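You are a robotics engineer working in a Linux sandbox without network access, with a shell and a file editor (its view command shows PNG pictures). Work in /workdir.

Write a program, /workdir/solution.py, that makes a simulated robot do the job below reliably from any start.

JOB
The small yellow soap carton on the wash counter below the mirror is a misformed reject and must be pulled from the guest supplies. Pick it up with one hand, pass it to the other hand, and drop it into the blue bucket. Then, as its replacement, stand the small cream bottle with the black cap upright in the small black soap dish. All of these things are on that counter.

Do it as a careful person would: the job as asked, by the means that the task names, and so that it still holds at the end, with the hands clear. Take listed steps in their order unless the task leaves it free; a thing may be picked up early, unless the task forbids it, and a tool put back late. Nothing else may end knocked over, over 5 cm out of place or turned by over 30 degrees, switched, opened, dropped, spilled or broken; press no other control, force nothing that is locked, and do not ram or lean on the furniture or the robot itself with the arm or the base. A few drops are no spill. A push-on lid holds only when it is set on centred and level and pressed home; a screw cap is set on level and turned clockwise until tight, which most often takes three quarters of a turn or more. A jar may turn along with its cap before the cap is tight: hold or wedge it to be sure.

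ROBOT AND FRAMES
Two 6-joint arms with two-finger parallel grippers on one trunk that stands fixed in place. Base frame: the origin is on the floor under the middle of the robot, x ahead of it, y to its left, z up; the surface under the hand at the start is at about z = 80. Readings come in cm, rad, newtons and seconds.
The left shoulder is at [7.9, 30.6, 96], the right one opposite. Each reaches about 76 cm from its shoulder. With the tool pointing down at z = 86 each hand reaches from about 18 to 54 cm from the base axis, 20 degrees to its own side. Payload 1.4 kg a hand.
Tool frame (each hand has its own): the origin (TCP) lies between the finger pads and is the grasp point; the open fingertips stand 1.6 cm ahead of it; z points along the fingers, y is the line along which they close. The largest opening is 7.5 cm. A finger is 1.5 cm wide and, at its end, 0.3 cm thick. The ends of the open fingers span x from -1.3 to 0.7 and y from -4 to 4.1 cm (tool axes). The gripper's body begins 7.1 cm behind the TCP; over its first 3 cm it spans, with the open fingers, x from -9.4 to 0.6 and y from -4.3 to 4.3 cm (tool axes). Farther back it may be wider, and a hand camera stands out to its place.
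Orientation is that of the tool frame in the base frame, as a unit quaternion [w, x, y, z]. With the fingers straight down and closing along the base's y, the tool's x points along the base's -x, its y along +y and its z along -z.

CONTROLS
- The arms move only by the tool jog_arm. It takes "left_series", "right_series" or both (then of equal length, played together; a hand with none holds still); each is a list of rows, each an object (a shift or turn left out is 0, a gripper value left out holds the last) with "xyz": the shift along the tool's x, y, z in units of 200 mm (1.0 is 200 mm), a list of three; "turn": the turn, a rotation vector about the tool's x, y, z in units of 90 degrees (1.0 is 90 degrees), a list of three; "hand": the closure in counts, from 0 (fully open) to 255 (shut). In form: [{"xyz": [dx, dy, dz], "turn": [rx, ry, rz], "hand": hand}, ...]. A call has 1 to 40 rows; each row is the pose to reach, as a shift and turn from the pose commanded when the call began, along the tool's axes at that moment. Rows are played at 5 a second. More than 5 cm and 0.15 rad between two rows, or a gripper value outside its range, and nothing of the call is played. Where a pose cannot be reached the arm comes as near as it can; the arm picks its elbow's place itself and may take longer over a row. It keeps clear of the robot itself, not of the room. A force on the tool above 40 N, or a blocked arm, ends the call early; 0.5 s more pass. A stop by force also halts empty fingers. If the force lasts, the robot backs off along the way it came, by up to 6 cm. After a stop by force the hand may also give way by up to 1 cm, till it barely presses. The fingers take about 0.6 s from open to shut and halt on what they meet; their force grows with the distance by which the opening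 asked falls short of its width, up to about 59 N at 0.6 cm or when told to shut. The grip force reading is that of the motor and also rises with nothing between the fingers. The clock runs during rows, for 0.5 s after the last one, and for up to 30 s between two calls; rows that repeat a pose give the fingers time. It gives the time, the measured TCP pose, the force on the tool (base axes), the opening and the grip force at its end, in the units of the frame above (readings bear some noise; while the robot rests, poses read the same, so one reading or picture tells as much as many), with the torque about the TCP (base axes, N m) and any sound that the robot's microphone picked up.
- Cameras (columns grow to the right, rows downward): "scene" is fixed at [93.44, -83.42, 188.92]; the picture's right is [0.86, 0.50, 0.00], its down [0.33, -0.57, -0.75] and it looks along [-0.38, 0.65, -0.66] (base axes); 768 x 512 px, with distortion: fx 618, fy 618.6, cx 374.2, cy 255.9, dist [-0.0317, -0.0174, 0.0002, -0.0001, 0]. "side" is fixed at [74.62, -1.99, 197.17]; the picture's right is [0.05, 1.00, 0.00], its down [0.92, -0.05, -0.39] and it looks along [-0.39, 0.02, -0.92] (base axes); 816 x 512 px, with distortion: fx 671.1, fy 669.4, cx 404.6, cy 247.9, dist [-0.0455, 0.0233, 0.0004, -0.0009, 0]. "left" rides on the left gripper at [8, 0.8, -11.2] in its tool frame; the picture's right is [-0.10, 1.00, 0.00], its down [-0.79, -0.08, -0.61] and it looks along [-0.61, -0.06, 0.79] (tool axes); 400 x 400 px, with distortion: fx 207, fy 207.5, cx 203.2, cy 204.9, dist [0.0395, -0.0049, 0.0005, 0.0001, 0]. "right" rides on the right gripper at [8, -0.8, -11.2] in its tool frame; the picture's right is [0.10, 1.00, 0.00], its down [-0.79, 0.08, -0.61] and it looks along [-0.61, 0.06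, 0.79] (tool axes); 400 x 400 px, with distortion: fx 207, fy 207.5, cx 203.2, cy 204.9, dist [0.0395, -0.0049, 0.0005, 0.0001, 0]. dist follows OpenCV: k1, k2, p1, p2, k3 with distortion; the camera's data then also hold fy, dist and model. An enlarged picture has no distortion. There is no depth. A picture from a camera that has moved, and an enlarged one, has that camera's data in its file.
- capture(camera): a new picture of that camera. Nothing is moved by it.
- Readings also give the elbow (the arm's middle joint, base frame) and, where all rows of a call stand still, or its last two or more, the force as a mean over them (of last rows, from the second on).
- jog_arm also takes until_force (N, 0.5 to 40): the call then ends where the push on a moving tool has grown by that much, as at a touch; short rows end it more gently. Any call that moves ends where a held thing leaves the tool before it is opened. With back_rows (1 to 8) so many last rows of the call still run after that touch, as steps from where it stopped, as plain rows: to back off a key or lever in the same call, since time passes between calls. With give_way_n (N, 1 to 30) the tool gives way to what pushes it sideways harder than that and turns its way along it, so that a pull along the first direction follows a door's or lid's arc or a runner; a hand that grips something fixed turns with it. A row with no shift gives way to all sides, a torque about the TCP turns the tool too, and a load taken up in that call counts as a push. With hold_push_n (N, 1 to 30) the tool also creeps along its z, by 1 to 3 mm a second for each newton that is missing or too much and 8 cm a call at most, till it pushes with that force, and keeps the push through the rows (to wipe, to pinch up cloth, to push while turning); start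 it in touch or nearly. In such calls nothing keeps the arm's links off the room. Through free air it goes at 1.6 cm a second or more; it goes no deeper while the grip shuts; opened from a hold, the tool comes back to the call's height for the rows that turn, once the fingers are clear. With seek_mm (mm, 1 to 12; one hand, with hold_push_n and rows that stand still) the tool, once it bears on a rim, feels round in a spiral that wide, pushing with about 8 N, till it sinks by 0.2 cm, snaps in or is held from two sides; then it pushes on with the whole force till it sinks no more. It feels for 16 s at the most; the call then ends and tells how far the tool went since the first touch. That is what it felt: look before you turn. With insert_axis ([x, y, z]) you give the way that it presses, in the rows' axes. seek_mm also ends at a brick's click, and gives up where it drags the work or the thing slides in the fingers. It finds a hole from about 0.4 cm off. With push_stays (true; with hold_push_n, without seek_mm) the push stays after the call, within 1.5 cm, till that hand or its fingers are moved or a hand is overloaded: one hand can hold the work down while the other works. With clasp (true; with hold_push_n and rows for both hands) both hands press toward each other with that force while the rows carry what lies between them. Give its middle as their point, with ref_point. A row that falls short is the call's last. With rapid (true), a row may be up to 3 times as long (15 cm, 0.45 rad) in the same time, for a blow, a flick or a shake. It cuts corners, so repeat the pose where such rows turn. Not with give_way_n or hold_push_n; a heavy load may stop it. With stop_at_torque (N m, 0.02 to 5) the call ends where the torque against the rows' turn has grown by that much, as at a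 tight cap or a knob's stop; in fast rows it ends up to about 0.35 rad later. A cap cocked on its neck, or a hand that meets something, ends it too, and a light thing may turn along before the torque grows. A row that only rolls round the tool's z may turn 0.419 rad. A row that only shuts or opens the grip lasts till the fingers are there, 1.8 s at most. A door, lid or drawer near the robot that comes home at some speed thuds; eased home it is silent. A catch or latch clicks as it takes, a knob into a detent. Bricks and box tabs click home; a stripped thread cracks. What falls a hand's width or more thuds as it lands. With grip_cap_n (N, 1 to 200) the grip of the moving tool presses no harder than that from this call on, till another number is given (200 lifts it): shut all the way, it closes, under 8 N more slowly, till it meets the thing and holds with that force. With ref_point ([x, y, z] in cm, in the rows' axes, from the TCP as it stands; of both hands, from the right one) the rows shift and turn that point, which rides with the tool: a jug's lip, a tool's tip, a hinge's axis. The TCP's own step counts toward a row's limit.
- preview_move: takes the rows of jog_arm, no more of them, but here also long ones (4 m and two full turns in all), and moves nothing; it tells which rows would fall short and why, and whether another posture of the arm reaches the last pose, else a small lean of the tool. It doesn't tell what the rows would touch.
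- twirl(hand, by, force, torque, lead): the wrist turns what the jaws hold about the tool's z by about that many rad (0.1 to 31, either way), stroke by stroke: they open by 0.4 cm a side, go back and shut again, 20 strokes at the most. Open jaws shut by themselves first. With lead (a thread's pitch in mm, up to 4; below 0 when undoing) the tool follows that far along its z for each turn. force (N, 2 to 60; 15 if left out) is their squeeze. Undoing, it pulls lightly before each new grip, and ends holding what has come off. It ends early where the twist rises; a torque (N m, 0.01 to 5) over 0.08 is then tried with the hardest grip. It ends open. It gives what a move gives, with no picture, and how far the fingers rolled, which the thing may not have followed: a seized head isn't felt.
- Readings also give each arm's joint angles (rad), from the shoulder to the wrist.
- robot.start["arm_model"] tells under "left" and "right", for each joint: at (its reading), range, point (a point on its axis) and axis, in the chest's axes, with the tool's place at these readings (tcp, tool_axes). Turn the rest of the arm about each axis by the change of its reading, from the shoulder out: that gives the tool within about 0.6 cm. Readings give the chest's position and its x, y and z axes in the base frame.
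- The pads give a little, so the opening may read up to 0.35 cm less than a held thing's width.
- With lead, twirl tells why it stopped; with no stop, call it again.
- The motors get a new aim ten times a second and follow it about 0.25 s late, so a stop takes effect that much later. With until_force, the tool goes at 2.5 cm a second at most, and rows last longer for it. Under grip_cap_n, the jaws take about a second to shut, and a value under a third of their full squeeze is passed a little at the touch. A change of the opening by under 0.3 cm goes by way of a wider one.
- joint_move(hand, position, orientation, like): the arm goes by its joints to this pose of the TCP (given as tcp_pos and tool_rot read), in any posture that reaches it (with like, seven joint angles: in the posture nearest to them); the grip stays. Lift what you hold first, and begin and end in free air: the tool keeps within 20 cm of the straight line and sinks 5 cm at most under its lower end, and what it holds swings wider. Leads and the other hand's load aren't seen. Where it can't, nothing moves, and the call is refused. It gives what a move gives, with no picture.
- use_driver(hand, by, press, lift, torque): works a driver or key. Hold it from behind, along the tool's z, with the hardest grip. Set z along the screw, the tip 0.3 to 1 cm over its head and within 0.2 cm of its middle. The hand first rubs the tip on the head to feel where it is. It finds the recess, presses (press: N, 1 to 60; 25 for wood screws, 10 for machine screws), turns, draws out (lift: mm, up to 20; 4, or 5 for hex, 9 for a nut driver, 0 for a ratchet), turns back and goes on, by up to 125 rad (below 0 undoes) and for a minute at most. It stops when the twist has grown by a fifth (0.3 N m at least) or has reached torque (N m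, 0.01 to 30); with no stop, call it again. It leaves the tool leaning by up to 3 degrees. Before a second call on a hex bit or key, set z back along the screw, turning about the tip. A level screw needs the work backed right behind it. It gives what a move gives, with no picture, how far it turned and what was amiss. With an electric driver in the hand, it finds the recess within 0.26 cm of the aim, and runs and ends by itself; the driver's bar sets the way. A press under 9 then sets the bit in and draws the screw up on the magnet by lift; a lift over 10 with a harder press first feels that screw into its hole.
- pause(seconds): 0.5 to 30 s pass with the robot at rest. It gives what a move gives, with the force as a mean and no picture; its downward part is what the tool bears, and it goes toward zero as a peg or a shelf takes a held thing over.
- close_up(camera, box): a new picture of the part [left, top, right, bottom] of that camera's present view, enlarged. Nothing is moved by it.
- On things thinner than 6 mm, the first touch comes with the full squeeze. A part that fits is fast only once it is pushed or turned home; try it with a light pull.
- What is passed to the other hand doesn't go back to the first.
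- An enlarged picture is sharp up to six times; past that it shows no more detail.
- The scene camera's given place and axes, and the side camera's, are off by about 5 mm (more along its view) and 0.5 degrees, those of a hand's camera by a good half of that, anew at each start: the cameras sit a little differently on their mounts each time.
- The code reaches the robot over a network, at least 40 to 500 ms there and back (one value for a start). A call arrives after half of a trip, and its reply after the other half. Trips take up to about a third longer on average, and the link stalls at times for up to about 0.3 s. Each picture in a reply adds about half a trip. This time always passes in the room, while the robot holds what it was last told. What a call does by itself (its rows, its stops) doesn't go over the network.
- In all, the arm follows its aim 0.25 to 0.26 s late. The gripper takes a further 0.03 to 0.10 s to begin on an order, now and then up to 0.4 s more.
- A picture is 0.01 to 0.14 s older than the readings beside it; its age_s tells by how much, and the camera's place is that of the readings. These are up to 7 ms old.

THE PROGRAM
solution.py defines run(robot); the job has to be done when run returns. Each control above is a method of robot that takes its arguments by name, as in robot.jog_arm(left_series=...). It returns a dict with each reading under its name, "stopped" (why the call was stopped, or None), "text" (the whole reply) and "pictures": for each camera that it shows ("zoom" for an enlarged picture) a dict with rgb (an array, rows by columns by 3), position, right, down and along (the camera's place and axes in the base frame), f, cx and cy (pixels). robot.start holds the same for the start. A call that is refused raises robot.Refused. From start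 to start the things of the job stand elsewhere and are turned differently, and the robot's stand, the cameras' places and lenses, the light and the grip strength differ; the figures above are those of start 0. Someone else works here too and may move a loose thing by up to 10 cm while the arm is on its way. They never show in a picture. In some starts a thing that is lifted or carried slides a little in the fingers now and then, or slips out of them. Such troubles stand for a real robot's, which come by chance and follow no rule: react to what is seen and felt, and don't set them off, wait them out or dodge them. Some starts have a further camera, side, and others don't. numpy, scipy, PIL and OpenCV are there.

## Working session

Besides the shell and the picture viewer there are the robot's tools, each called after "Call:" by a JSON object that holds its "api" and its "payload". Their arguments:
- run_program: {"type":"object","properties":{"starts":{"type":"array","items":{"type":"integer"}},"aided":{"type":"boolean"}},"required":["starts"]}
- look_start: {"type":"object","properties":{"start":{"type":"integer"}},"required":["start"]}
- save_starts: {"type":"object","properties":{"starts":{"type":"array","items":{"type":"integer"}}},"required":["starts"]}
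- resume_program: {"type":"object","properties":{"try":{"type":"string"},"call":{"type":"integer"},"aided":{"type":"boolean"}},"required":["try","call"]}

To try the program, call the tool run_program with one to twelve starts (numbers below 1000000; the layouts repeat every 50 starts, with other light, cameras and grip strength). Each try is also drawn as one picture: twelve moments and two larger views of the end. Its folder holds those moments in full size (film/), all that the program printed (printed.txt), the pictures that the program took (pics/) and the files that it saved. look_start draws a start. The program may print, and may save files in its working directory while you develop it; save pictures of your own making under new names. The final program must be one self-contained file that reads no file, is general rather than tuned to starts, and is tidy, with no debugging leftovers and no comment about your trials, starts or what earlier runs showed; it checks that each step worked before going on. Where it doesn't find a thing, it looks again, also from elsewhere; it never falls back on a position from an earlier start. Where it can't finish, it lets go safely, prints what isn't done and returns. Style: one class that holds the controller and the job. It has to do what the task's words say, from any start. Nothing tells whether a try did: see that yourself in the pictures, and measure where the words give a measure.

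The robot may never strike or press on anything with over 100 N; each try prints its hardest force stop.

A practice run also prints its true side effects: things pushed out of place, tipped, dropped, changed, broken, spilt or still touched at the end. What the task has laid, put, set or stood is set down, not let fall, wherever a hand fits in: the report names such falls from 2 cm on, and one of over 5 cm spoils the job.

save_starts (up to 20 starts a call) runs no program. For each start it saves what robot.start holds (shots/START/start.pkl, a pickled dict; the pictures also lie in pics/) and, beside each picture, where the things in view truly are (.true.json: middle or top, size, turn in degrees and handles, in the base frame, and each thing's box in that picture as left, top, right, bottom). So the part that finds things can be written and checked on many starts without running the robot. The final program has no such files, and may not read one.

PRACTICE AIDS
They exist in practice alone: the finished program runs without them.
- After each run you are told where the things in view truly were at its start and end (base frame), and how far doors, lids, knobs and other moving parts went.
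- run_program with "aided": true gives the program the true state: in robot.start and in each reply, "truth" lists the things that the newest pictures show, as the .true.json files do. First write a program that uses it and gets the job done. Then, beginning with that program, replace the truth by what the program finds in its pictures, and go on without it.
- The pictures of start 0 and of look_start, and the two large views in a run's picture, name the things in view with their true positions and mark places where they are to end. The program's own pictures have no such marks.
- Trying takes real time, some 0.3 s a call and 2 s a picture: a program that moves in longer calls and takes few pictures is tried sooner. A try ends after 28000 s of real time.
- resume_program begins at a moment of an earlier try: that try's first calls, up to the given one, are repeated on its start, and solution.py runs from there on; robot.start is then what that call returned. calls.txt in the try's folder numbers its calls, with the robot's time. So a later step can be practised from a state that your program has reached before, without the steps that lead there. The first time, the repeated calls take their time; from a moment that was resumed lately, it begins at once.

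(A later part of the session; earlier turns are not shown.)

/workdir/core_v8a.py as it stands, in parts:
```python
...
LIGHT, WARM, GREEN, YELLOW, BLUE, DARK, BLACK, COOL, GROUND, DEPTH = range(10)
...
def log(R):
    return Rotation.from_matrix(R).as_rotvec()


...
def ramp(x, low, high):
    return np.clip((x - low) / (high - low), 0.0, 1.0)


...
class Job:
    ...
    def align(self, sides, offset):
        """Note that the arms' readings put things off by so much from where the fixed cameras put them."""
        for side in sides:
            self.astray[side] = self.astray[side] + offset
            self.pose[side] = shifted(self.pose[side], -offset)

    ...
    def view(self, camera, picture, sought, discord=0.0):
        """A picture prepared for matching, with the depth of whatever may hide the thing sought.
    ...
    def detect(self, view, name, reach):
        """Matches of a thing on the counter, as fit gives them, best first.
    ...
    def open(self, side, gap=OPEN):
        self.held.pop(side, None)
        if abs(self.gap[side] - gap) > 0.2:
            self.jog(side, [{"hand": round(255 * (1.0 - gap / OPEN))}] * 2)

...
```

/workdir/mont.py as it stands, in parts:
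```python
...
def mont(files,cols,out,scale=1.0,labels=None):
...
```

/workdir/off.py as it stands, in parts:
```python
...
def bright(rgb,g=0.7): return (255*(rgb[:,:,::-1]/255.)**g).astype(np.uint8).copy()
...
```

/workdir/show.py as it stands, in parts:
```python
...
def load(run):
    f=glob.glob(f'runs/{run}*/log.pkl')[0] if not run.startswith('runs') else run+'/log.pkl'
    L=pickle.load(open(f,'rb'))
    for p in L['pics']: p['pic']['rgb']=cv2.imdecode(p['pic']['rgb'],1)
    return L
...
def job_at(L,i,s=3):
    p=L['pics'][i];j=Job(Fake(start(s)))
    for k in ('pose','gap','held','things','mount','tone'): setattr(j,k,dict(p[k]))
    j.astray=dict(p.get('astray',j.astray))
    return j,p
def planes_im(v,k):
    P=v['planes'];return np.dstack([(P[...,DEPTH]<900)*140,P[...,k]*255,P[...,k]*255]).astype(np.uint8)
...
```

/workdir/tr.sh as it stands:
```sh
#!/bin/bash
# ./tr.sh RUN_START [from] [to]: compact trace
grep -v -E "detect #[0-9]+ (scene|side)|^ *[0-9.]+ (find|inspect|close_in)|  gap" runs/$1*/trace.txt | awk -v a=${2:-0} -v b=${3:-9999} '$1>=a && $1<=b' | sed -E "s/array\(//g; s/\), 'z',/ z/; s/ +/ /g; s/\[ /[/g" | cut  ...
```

```bash
cd /workdir; diff core.py core_v8a.py && ./tr.sh 034_start88 | grep -vE "^ *[0-9.]+ (move|fit #[0-9]+ left)" | cut -c1-170 | sed -n 1,150p
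```

```text
 0.0 travel right ([32., -32., 106.] z [0.41, 0.15, -0.9 ]))
 5.5 calibrate right 
 5.5 fit #2 right fingers 0.50 [32.11 -32.31 105.79] err swing [0. 0. 0.]
 5.5 mount [-0.06 0.31 -0.16]
 5.5 travel left ([24., 42., 106.] z [0.43, 0. , -0.9 ]))
 16.9 calibrate left 
 16.9 mount [0.01 0.04 0.03]
 16.9 pick carton
 16.9 travel left ([24., 42., 106.] z [0.43, 0. , -0.9 ]))
 16.9 open right 7.5
 16.9 travel right ([48.21, -13.9 , 88.35] z [0.56, 0.12, -0.82]))
 27.3 detect #12 right carton 0.84 [50.06 -13.6 80.52] err [0.06 -0.3 -0.28] swing [3.2 3.1 -0. ]
 27.3 align 
 27.3 astray {'left': [0.16, -0.06, -0.33]), 'right': [0.16, -0.06, -0.33])}
 32.1 fit #13 right carton 0.12 [49.21 -12.97 80.54] err [-3.39 10.03 -0.26] swing [0.4 0.5 0. ]
 32.1 !! the right hand does not see the carton where it was
 32.1 open right 7.5
 34.9 travel left ([24., 42., 106.] z [0.43, 0. , -0.9 ]))
 34.9 travel right ([32., -32., 106.] z [0.41, 0.15, -0.9 ]))
 42.6 detect #16 right carton 0.88 [52.23 -23.02 80.92] err [-0.37 -0.02 0.12] swing [-0.3 1.2 0. ]
 42.6 pick carton
 42.6 travel left ([24., 42., 106.] z [0.43, 0. , -0.9 ]))
 42.6 open right 7.5
 42.6 travel right ([50.65, -23.58, 88.26] z [0.69, 0.16, -0.71]))
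 52.8 detect #19 right carton 0.87 [52.68 -23.12 80.58] err [0.08 -0.12 -0.22] swing [5.3 3.4 0. ]
 52.8 align 
 52.8 astray {'left': [0.43, -0.01, -0.6 ]), 'right': [0.43, -0.01, -0.6 ])}
 57.3 fit #20 right carton 0.73 [52.31 -22.79 80.64] err [-0.29 0.21 -0.16] swing [-1.4 -0.1 0. ]
 59.9 fit #21 right carton 0.75 [52.31 -22.92 80.67] err [-0.29 0.08 -0.13] swing [-0.7 0.4 -0. ]
 64.4 fit #22 right carton 0.56 [52.37 -22.87 80.68] err [-0.23 0.13 -0.12] swing [-0.2 -0.4 0. ]
 64.4 grasp right carton ([52.37, -22.87, 80.68] z [0.06, -0.05, 1. ])) 4.2
 71.1 fit #23 right carton 0.82 [51.87 -23.01 85.89] err [-0.23 -0.01 -0.21] swing [-1. 10.3 0.6]
 71.1 fit #23 right carton 0.67 [51.69 -23. 86.06] err [-0.41 -0. -0.04] swing [-0.5 0.9 0.1]
 71.1 grip [-0.23 -0. 2.01] [0. -125. 1.] true [-0.89 -0.03 1.92] tilt 1
 71.1 hand_over
 71.1 travel left ([24., 42., 106.] z [0.43, 0. , -0.9 ]))
 71.1 travel right ([46.24, -13.91, 89.91] z [0.38, 0.8 , -0.45]))
 81.7 fit #24 right carton 0.66 [47.19 -12.04 89.29] err [-0.41 -0.04 -0.31] swing [-0.7 -0.2 -0. ]
 81.7 fit #24 right carton 0.66 [47.2 -12.03 89.29] err [-0.4 -0.03 -0.31] swing [-0.7 -0.2 0. ]
 81.7 fit #24 right carton 0.27 [46.33 -14.02 91.12] err [-1.27 -2.02 1.52] swing [-1.4 0.8 0. ]
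 81.7 fit #24 right carton 0.28 [46.64 -13.47 91.2 ] err [-0.96 -1.47 1.6 ] swing [-3.4 1.9 0.4]
 81.7 fit #24 right carton 0.29 [46.8 -13.24 91.09] err [-0.8 -1.24 1.49] swing [0.2 -0.2 -0.1]
 81.7 fit #24 right carton 0.85 [47.2 -12.22 90.5 ] err [-0.4 -0.22 0.9 ] swing [-21.1 12.1 3.1]
 81.7 fit #24 right carton 0.86 [47.25 -12.17 89.96] err [-0.35 -0.17 0.36] swing [-7. 4. 1.]
 81.7 fit #24 right carton 0.86 [47.13 -12.25 89.42] err [-0.47 -0.25 -0.18] swing [7.5 -4.3 -1.1]
 81.7 fit #24 right carton 0.78 [47.04 -12.24 89.07] err [-0.56 -0.24 -0.53] swing [3.1 -3.2 -0.3]
 81.7 fit #24 right carton 0.40 [46.91 -12.23 88.38] err [-0.69 -0.23 -1.22] swing [5.1 -2.7 -0.8]
 81.7 fit #24 right carton 0.33 [46.68 -12.49 87.92] err [-0.92 -0.49 -1.68] swing [9.5 -5. -1.7]
 81.7 fit #24 right carton 0.23 [46.26 -13.49 88.86] err [-1.34 -1.49 -0.74] swing [1.4 -0.9 -0.1]
 81.7 fit #24 right carton 0.22 [46.05 -13.92 89.02] err [-1.55 -1.92 -0.58] swing [1. -0.4 -0.8]
 81.7 grip [-0.31 0.11 2.07] [1. -124. -0.] true [-0.75 -0.18 2.12] tilt 19
 81.7 open left 4.6
 84.6 travel left ([42.55, -2.96, 91.04] z [0.48, -0.86, -0.17]))
 94.4 align 
 94.4 astray {'left': [0.43, -0.6 , 0.53]), 'right': [0.43, -0.01, -0.6 ])}
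 119.2 grasp left carton ([47.75, -12.5 , 89.51] z [-0.17, -0.33, 0.93])) 1.7
 122.7 open right
 124.1 open right 7.5
 127.0 drop
 127.0 travel right ([32., -32., 106.] z [0.41, 0.15, -0.9 ]))
 135.4 grip [0.66 -0.12 0.47] [33. 108. -107.] true [0.14 -0.11 0.42] tilt 20
 135.4 travel left ([61.89, 23.47, 116.09] z [0.88, -0.27, -0.4 ]))
 152.3 travel left ([60.51, 26.53, 111.02] z [0.79, -0.19, -0.58]))
 164.1 open left
 165.7 reply None thud 7.46 7.5
 165.7 travel left ([24., 42., 106.] z [0.43, 0. , -0.9 ]))
 174.1 pick bottle
 174.1 travel left ([24., 42., 106.] z [0.43, 0. , -0.9 ]))
 174.1 open right 7.5
 174.1 travel right ([48.45, -9.17, 86.65] z [0.67, -0.12, -0.74]))
 184.1 detect #43 right bottle 0.72 [57.91 -11.44 84.6 ] err [1.21 -0.94 0.1 ] swing [1.8 1. 0. ]
 184.1 align 
 184.1 astray {'left': [1.82, -1.45, 0.48]), 'right': [1.82, -0.86, -0.65])}
 189.7 fit #44 right bottle 0.68 [56.17 -10.32 84.64] err [-0.53 0.18 0.14] swing [0.2 0.5 0. ]
 192.6 fit #45 right bottle 0.64 [56. -10.1 84.8] err [-0.7 0.4 0.3] swing [-0.1 -0. 0. ]
 192.6 grasp right bottle ([56. , -10.1, 84.8] z [0., 0., 1.])) 3.1
 199.4 fit #46 right bottle 0.30 [55.67 -10.43 87.99] err [-0.83 0.37 0.39] swing [2.2 0.7 -0. ]
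 199.4 fit #46 right bottle 0.30 [55.62 -10.43 88. ] err [-0.88 0.37 0.4 ] swing [2.5 2. 0. ]
 199.4 fit #46 right bottle 0.30 [55.63 -10.4 88. ] err [-0.87 0.4 0.4 ] swing [2.8 3.2 0. ]
 199.4 grip [-0.17 -0.07 -0.56] [-12. -139. 2.] true [-0.6 -0.31 0.32] tilt 1
 199.4 stand_bottle
 199.4 set_down right
 199.4 travel right ([53.41, -27.05, 87.12] z [0.56, 0.32, -0.76])) 
 208.9 fit #47 right bottle 0.39 [52.91 -26.98 87.72] err [-1.59 0.92 0.32] swing [2.9 2.9 0.1]
 208.9 fit #47 right bottle 0.39 [52.92 -26.98 87.72] err [-1.58 0.92 0.32] swing [3. 2.7 0.1]
 208.9 grip [0.1 0.03 -0.76] [-12. -139. 2.] true [-0.46 -1.48 0.1 ] tilt 1
 208.9 release right ([53.76, -26.98, 84.14] z [0.56, 0.32, -0.76])) ([53.25, -27.23, 84.65]), 'z', [0., 0., 1.]))
 212.5 open right
 218.1 !! the right hand cannot get at the dish with this grip
 218.1 pick bottle
 218.1 travel left ([24., 42., 106.] z [0.43, 0. , -0.9 ]))
 224.3 open right 7.5
 224.3 travel right ([50.45, -19.53, 86.65] z [0.23, -0.63, -0.74]))
 233.2 detect #52 right bottle 0.49 [52.65 -27.26 86.33] err [-2.45 1.04 1.83] swing [0.6 -4.3 0. ]
 233.2 align 
 233.2 astray {'left': [1.22, -1.47, 2.16]), 'right': [1.22, -0.88, 1.03])}
 233.2 travel left ([24., 42., 106.] z [0.43, 0. , -0.9 ]))
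 241.8 open right 7.5
 241.8 travel right ([50.45, -19.53, 86.65] z [0.23, -0.63, -0.74]))
 246.3 detect #55 right bottle 0.45 [55.99 -33.08 82.55] err [0.89 -4.78 -1.95] swing [-0.7 1.5 0. ]
 246.3 align 
 246.3 astray {'left': [1.22, -1.47, 0.07]), 'right': [1.22, -0.88, -1.07])}
 246.3 travel left ([24., 42., 106.] z [0.43, 0. , -0.9 ]))
 254.6 open right 7.5
 254.6 travel right ([53.87, -25.16, 86.65] z [0.17, -0.65, -0.74]))
 259.0 detect #58 right bottle 0.48 [54.63 -30.12 85.24] err [-0.47 -1.82 0.74] swing [-1.1 1. 0. ]
 259.0 align 
 259.0 astray {'left': [-0.14, 1.49, 0.65]), 'right': [-0.14, 2.08, -0.48])}
 259.0 travel left ([24., 42., 106.] z [0.43, 0. , -0.9 ]))
 267.1 open right 7.5
 267.1 travel right ([53.87, -25.16, 86.65] z [0.17, -0.65, -0.74]))
 273.5 detect #61 right bottle 0.44 [59.32 -39.5 88.31] err [4.22 -11.2 3.81] swing [1.4 -5.6 0. ]
 273.5 align 
 273.5 astray {'left': [-0.14, 1.49, 4.31]), 'right': [-0.14, 2.08, 3.18])}
 273.5 travel left ([24., 42., 106.] z [0.43, 0. , -0.9 ]))
 285.3 open right 7.5
 285.3 travel right ([55.85, -32.07, 86.65] z [0.29, -0.61, -0.74]))
 291.0 detect #64 right bottle 0.38 [58. -42.1 87.49] err [2.9 -13.8 2.99] swing [-0.1 -1.4 0. ]
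 291.0 align 
 291.0 astray {'left': [-1.45, -1.11, 7.15]), 'right': [-1.45, -0.52, 6.02])}
 291.0 !! the right hand is not sure where the bottle is
 291.0 travel left ([24., 42., 106.] z [0.43, 0. , -0.9 ]))
 303.8 reply None None 7.46 7.5
 303.8 short 2.4
 305.0 reply None None 7.46 7.5
 305.0 travel right ([42., -18., 104.] z [0.36, 0.25, -0.9 ]))
 313.9 detect #67 right bottle 0.31 [67.38 -32.99 81.48] err [12.28 -4.69 -3.02] swing [0.2 0.1 -0. ]
 313.9 pick bottle
 313.9 travel left ([24., 42., 106.] z [0.43, 0. , -0.9 ]))
 331.3 reply None None 7.46 7.5
 332.2 short 2.6
 333.4 reply None None 7.46 7.5
 333.4 open right 7.5
 333.4 travel right ([47.34, -25.78, 86.65] z [0.63, -0.23, -0.74]))
 339.4 detect #70 right bottle 0.23 [55.55 -27.62 84.15] err [0.45 0.68 -0.35] swing [0.7 0.1 0. ]
 339.4 !! the right hand does not see the bottle where it was
 339.4 travel left ([24., 42., 106.] z [0.43, 0. , -0.9 ]))
 353.5 reply None None 7.46 7.5
 354.7 short 2.0
 355.6 reply None None 7.46 7.5
 355.6 travel right ([42., -18., 104.] z [0.36, 0.25, -0.9 ]))
 361.8 detect #73 right bottle 0.24 [66.21 -36.11 81.49] err [11.11 -7.81 -3.01] swing [0.1 0.3 0. ]
 361.8 pick bottle
 361.8 travel left ([24., 42., 106.] z [0.43, 0. , -0.9 ]))
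 377.4 reply None None 7.46 7.5
 377.4 short 2.2
 378.6 reply None None 7.46 7.5
 378.6 open right 7.5
 378.6 travel right ([48.32, -33.33, 86.65] z [0.55, 0.39, -0.74]))
 384.8 detect #76 right bottle 0.25 [50.4 -29.39 87.48] err [-4.7 -1.09 2.98] swing [0.6 0.8 0. ]
```

View /workdir/runs/034_start88/film.png

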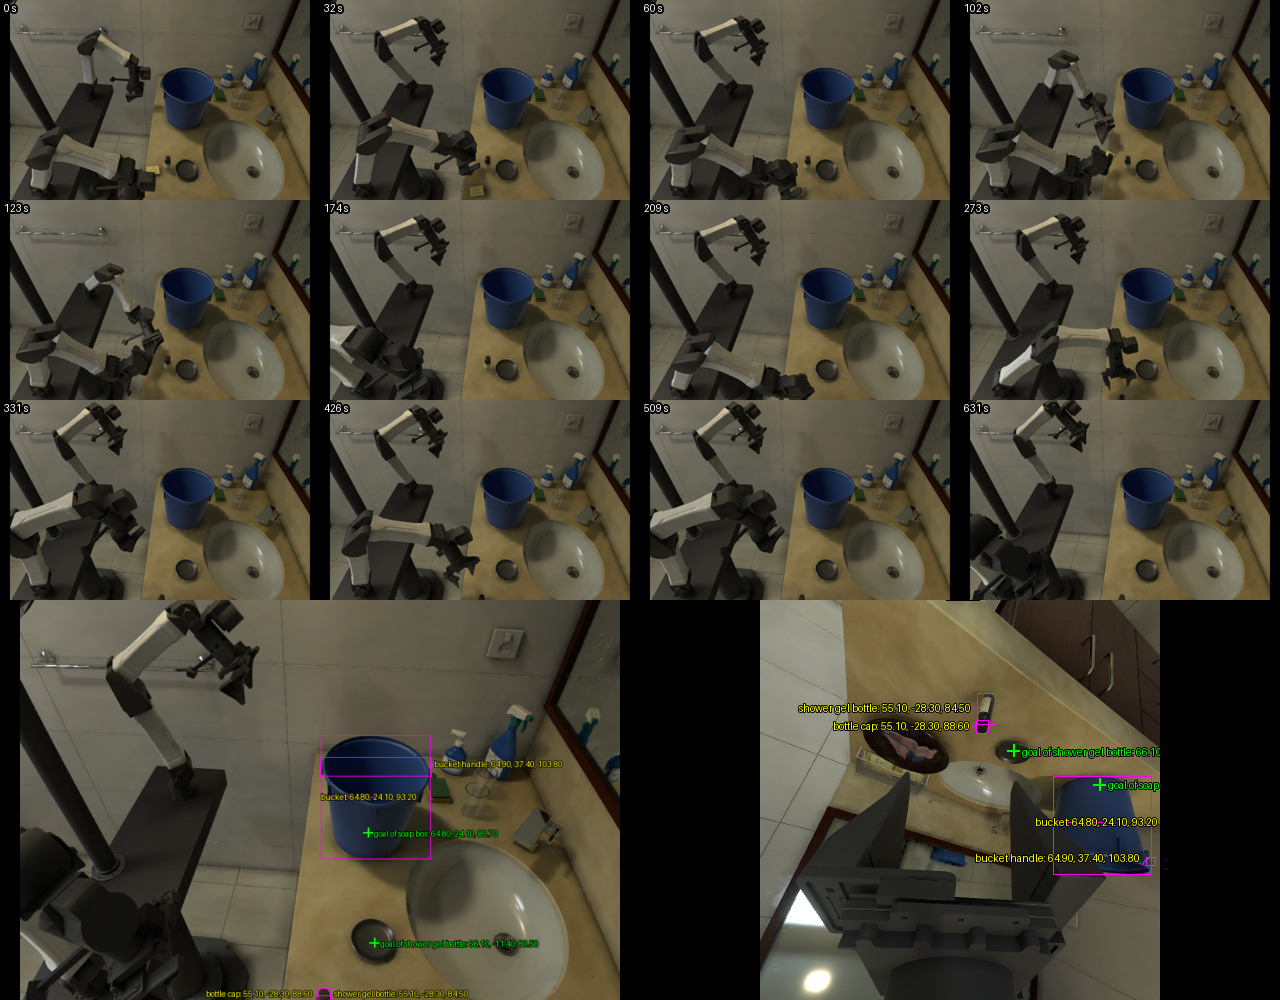

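```bash
cd /workdir && export OMP_NUM_THREADS=1 OPENBLAS_NUM_THREADS=1 && python show.py 034_start88 43,47,52,55,58,61,64,67,70,73; ./tr.sh 034_start88 384 700 | grep -E "detect|!!" | cut -c1-130
```

```text
 384.8 detect #76 right bottle 0.25 [50.4 -29.39 87.48] err [-4.7 -1.09 2.98] swing [0.6 0.8 0. ]
 384.8 !! the right hand does not see the bottle where it was
 403.1 detect #79 right bottle 0.26 [68.25 -33.17 81.48] err [13.15 -4.87 -3.02] swing [0.4 0.8 -0. ]
 426.3 detect #82 right bottle 0.27 [55.79 -27.04 83.74] err [0.69 1.26 -0.76] swing [-1.3 2.4 0. ]
 426.3 !! the right hand does not see the bottle where it was
 449.2 detect #85 right bottle 0.30 [66.64 -32.48 81.54] err [11.54 -4.18 -2.96] swing [-1.5 -0.3 -0. ]
 473.6 detect #88 right bottle 0.25 [57.04 -25.72 82.61] err [1.94 2.58 -1.89] swing [-1.3 -1.9 0. ]
 473.6 !! the right hand does not see the bottle where it was
 492.0 detect #91 right bottle 0.30 [67.75 -33.01 81.53] err [12.65 -4.71 -2.97] swing [0.1 0.5 0. ]
 518.1 detect #94 right bottle 0.42 [54.46 -32.65 87.86] err [-0.64 -4.35 3.36] swing [-0.1 -1.5 0. ]
 529.2 !! the left arm was held up on its way
 543.2 !! the left arm was held up on its way
 557.3 !! the left arm was held up on its way
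 570.9 !! the left arm was held up on its way
 584.4 !! the left arm was held up on its way
 596.7 !! the right arm was held up on its way
 607.4 !! the left arm was held up on its way
 631.2 !! the left arm was held up on its way
```

View /workdir/v/m1.png

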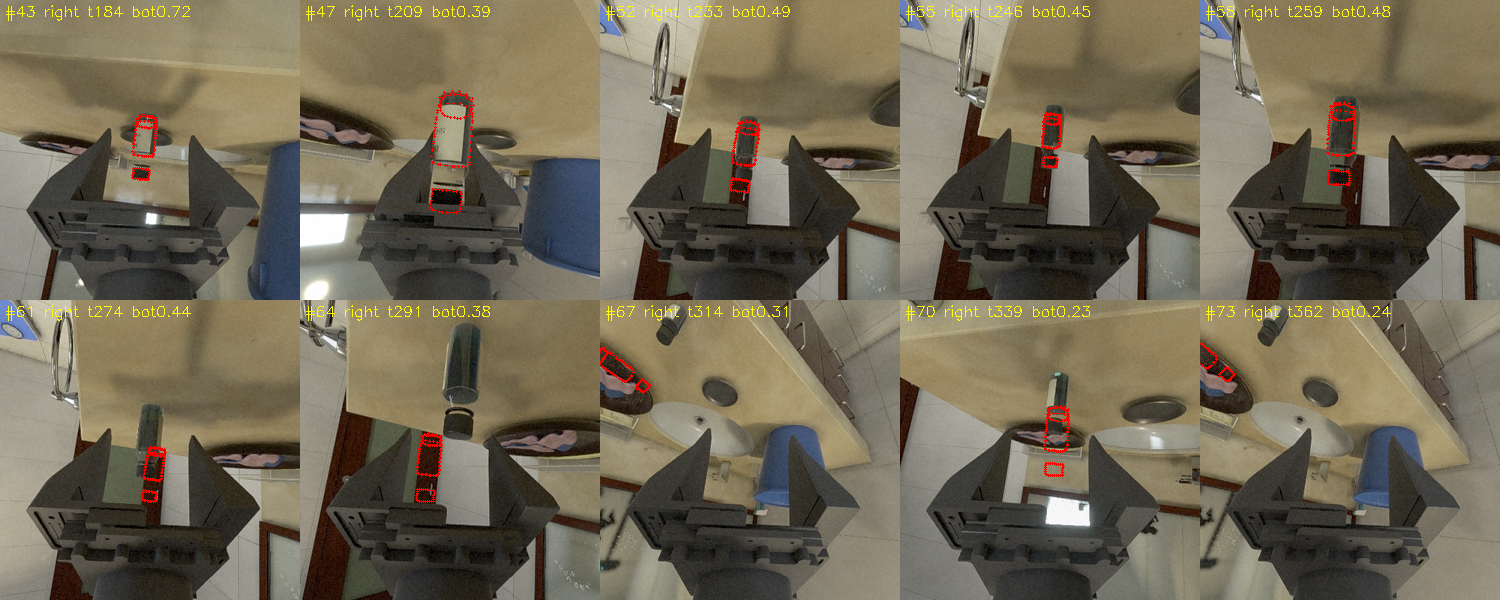

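```bash
cd /workdir && export OMP_NUM_THREADS=1 OPENBLAS_NUM_THREADS=1
cat > t_88.py <<'EOF'
from show import *
L=load('034_start88');ims=[]
for i in (52,58,61,70,46):
    j,p=job_at(L,i);v=j.view('right',p['pic'],'bottle');P=v['planes']
    g=np.clip(128+P[...,GREEN]*500,0,255).astype(np.uint8);w=np.clip(128+P[...,WARM]*200,0,255).astype(np.uint8)
    crop=lambda a:cv2.resize(a[100:290,110:300],None,fx=1.5,fy=1.5)
    ims+=[crop(bright(p['pic']['rgb'])),crop(np.dstack([g]*3)),crop(np.dstack([w]*3)),crop(planes_im(v,BLACK)),crop(planes_im(v,DARK))]
mont(ims,5,'v/m1.png',0.9)
j,p=job_at(L,52);P=j.view('right',p['pic'],'bottle')['planes']
for n,(u,v) in dict(cap=(187,248),frame=(190,275),frame2=(100,170),tray=(260,205),body=(195,200),floor=(50,250)).items(): a=P[v-3:v+4,u-3:u+4,:3].reshape(-1,3);print(n,a.mean(0),a.std(0))
EOF
python t_88.py
```

```text
cap [-1.59  0.4  -0.39] [0.06 0.06 0.05]
frame [-1.34 -0.07 -0.08] [0.16 0.12 0.08]
frame2 [-0.9   0.18 -0.19] [0.74 0.3  0.16]
tray [-1.03 -0.37  0.  ] [0.03 0.03 0.01]
body [-0.96 -0.42  0.06] [0.06 0.03 0.01]
floor [ 0.32 -0.4  -0.02] [0.06 0.01 0.01]
```

View /workdir/v/m1.png

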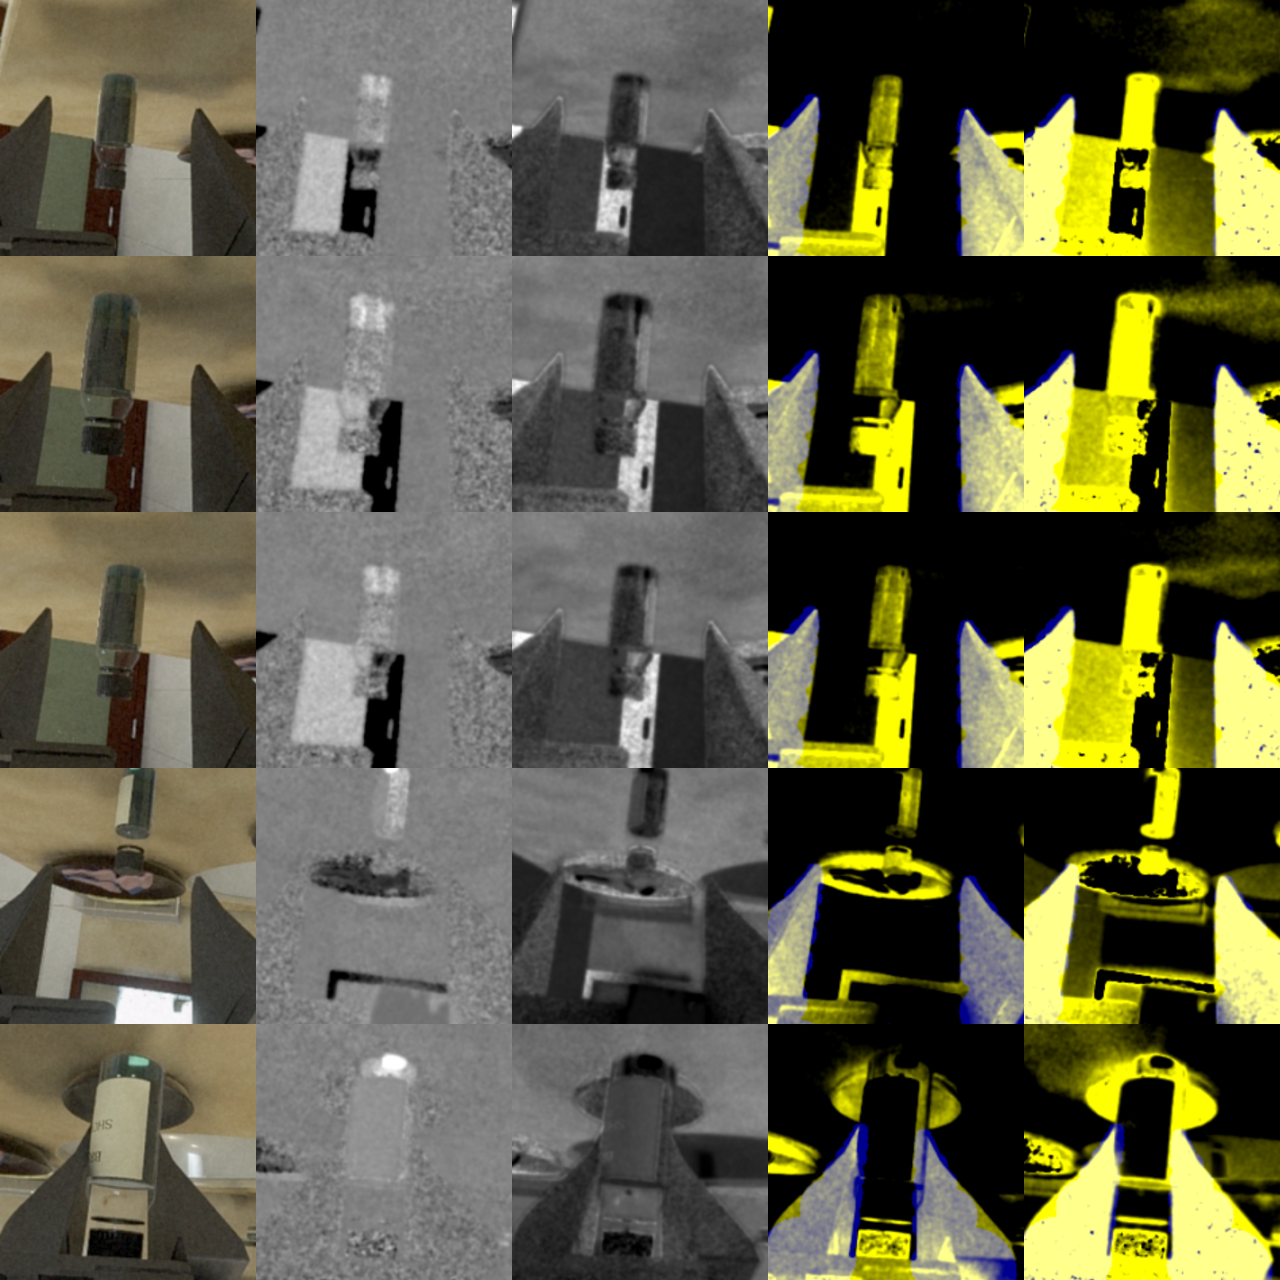

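```bash
cd /workdir && export OMP_NUM_THREADS=1 OPENBLAS_NUM_THREADS=1 MALLOC_TRIM_THRESHOLD_=1000000000 MALLOC_MMAP_THRESHOLD_=1000000000 && cat > t_bb.py <<'EOF'
"""Replay all right-hand bottle detections under variants of the cue planes."""
from show import *
from multiprocessing import Pool
orig=core.cues
def variant(lo,hi,sig):
    def f(colour):
        P=orig(colour);g=cv2.GaussianBlur(colour[...,GREEN],(0,0),sig) if sig else colour[...,GREEN]
        P[BLACK]=P[BLACK]*ramp(g,lo,hi);return P
    return f
V=[orig,variant(-.2,-.1,1.2),variant(-.15,-.07,1.2),variant(-.25,-.12,0)]
def one(f):
    L=load(f);out=[]
    for x in L['fits']:
        i=x['index'];p=L['pics'][i]
        if x['name']!='bottle' or x['how']!='detect' or p['cam']!='right' or 'bottle' not in p['things']: continue
        T=[t for t in p['truth'] or [] if t['name']=='shower gel bottle' and 'centre' in t]
        if not T or T[0]['tilt']>10: continue
        res=[]
        for c in V:
            core.cues=c;j,_=job_at(L,i);j.edge=p.get('edge',40);j.lost=set()
            if p['pose']['right'][0][2]>96: j.lost={'bottle'}
            r=j.detect(j.view('right',p['pic'],'bottle'),'bottle',5.5)
            e=[np.linalg.norm(q[2][0]+j.astray['right']-T[0]['centre']) for q in r]
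            good=max([q[0] for q,d in zip(r,e) if d<3.8],default=0);bad=max([q[0] for q,d in zip(r,e) if d>=3.8],default=0)
            res.append((good,bad,e[0] if e else 99))
        out.append((f[5:],i,p['pose']['right'][0][2]>96,np.array(res)))
    return out
if __name__=='__main__':
    F=[f[:-8] for f in sorted(glob.glob('runs/*/log.pkl')) if int(f[5:8])>=int(sys.argv[1])]
    with Pool(2) as pool: R=sum(pool.map(one,F,1),[])
    pickle.dump(R,open('v/bb.pkl','wb'));A=np.array([r[3] for r in R]);print(len(R))
    for k in range(len(V)): print(k,'good',np.percentile(A[:,k,0],[2,10,25,50]),'bad',np.percentile(A[:,k,1],[50,90,98]),'wrong',(A[:,k,1]>A[:,k,0]).sum(),'unsure',(A[:,k,0]<.3).sum(),'err',np.percentile(A[:,k,2],[50,90]))
    for r in R:
        if (r[3][:,0]-r[3][:,1]).min()<.08 or np.ptp(r[3][:,0])>.1: print(r[0],r[1],int(r[2]),*[x for x in r[3]])
EOF
timeout 570 python t_bb.py 22
```

```text
142
0 good [0.   0.38 0.47 0.56] bad [0.   0.28 0.43] wrong 12 unsure 11 err [1.39 3.03]
1 good [0.   0.43 0.51 0.57] bad [0.   0.24 0.33] wrong 10 unsure 11 err [1.39 2.77]
2 good [0.   0.42 0.52 0.58] bad [0.   0.24 0.32] wrong 10 unsure 11 err [1.39 2.77]
3 good [0.   0.42 0.51 0.57] bad [0.   0.25 0.35] wrong 10 unsure 11 err [1.36 2.77]
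028_start20 97 0 [0.4  0.07 2.1 ] [0.51 0.   1.49] [0.52 0.   1.57] [0.51 0.   1.36]
028_start20 110 0 [0.43 0.26 2.05] [0.51 0.   2.04] [0.58 0.   1.58] [0.48 0.   1.85]
030_start120 45 0 [0.39 0.12 2.14] [0.56 0.   1.93] [0.55 0.   2.05] [0.56 0.   1.93]
030_start73 46 0 [0.46 0.26 1.16] [0.63 0.   0.84] [0.64 0.   0.84] [0.62 0.   0.84]
033_start73 48 0 [0.44 0.29 1.14] [0.62 0.   0.86] [0.63 0.   0.81] [0.62 0.   0.86]
034_start88 52 0 [0.49 0.37 1.35] [0.51 0.   1.3 ] [0.58 0.   2.05] [0.48 0.42 1.02]
034_start88 55 0 [0.37 0.45 6.46] [0.58 0.   1.73] [0.59 0.   1.7 ] [0.54 0.   0.83]
034_start88 58 0 [0.48 0.43 2.83] [0.6  0.   1.02] [0.61 0.   1.22] [0.63 0.   1.18]
034_start88 61 0 [ 0.4   0.43 10.51] [0.57 0.   1.52] [0.55 0.   2.03] [0.58 0.   1.13]
034_start88 64 0 [ 0.    0.38 15.99] [ 0.    0.32 14.73] [ 0.    0.26 15.03] [ 0.    0.29 15.49]
034_start88 67 1 [ 0.    0.31 12.36] [ 0.22  0.28 12.56] [ 0.    0.28 12.15] [ 0.    0.28 12.86]
034_start88 70 0 [0.23 0.23 3.31] [0.24 0.23 3.35] [0.23 0.23 3.45] [0.23 0.23 3.32]
034_start88 73 1 [ 0.    0.25 13.16] [0.   0.23 6.63] [ 0.    0.27 12.68] [ 0.    0.24 12.59]
034_start88 76 0 [ 0.    0.25 11.01] [0.   0.21 6.17] [0.   0.21 6.17] [0.   0.21 6.17]
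034_start88 79 1 [ 0.    0.27 13.37] [ 0.    0.27 12.95] [ 0.    0.3  12.57] [ 0.2   0.29 11.68]
034_start88 82 0 [0.   0.27 5.49] [0.   0.27 5.49] [0.24 0.27 5.49] [0.   0.27 5.49]
034_start88 85 1 [ 0.    0.28 12.98] [ 0.    0.28 12.68] [ 0.    0.29 12.61] [ 0.    0.3  11.91]
034_start88 88 0 [0.   0.25 4.64] [0.   0.25 4.64] [0.   0.25 4.64] [0.   0.25 4.64]
034_start88 91 1 [ 0.    0.3  12.73] [ 0.    0.33 11.97] [ 0.    0.3  12.21] [ 0.    0.33 12.06]
034_start88 94 0 [ 0.    0.46 10.17] [0.   0.3  9.43] [ 0.    0.29 11.51] [ 0.    0.37 12.11]
```

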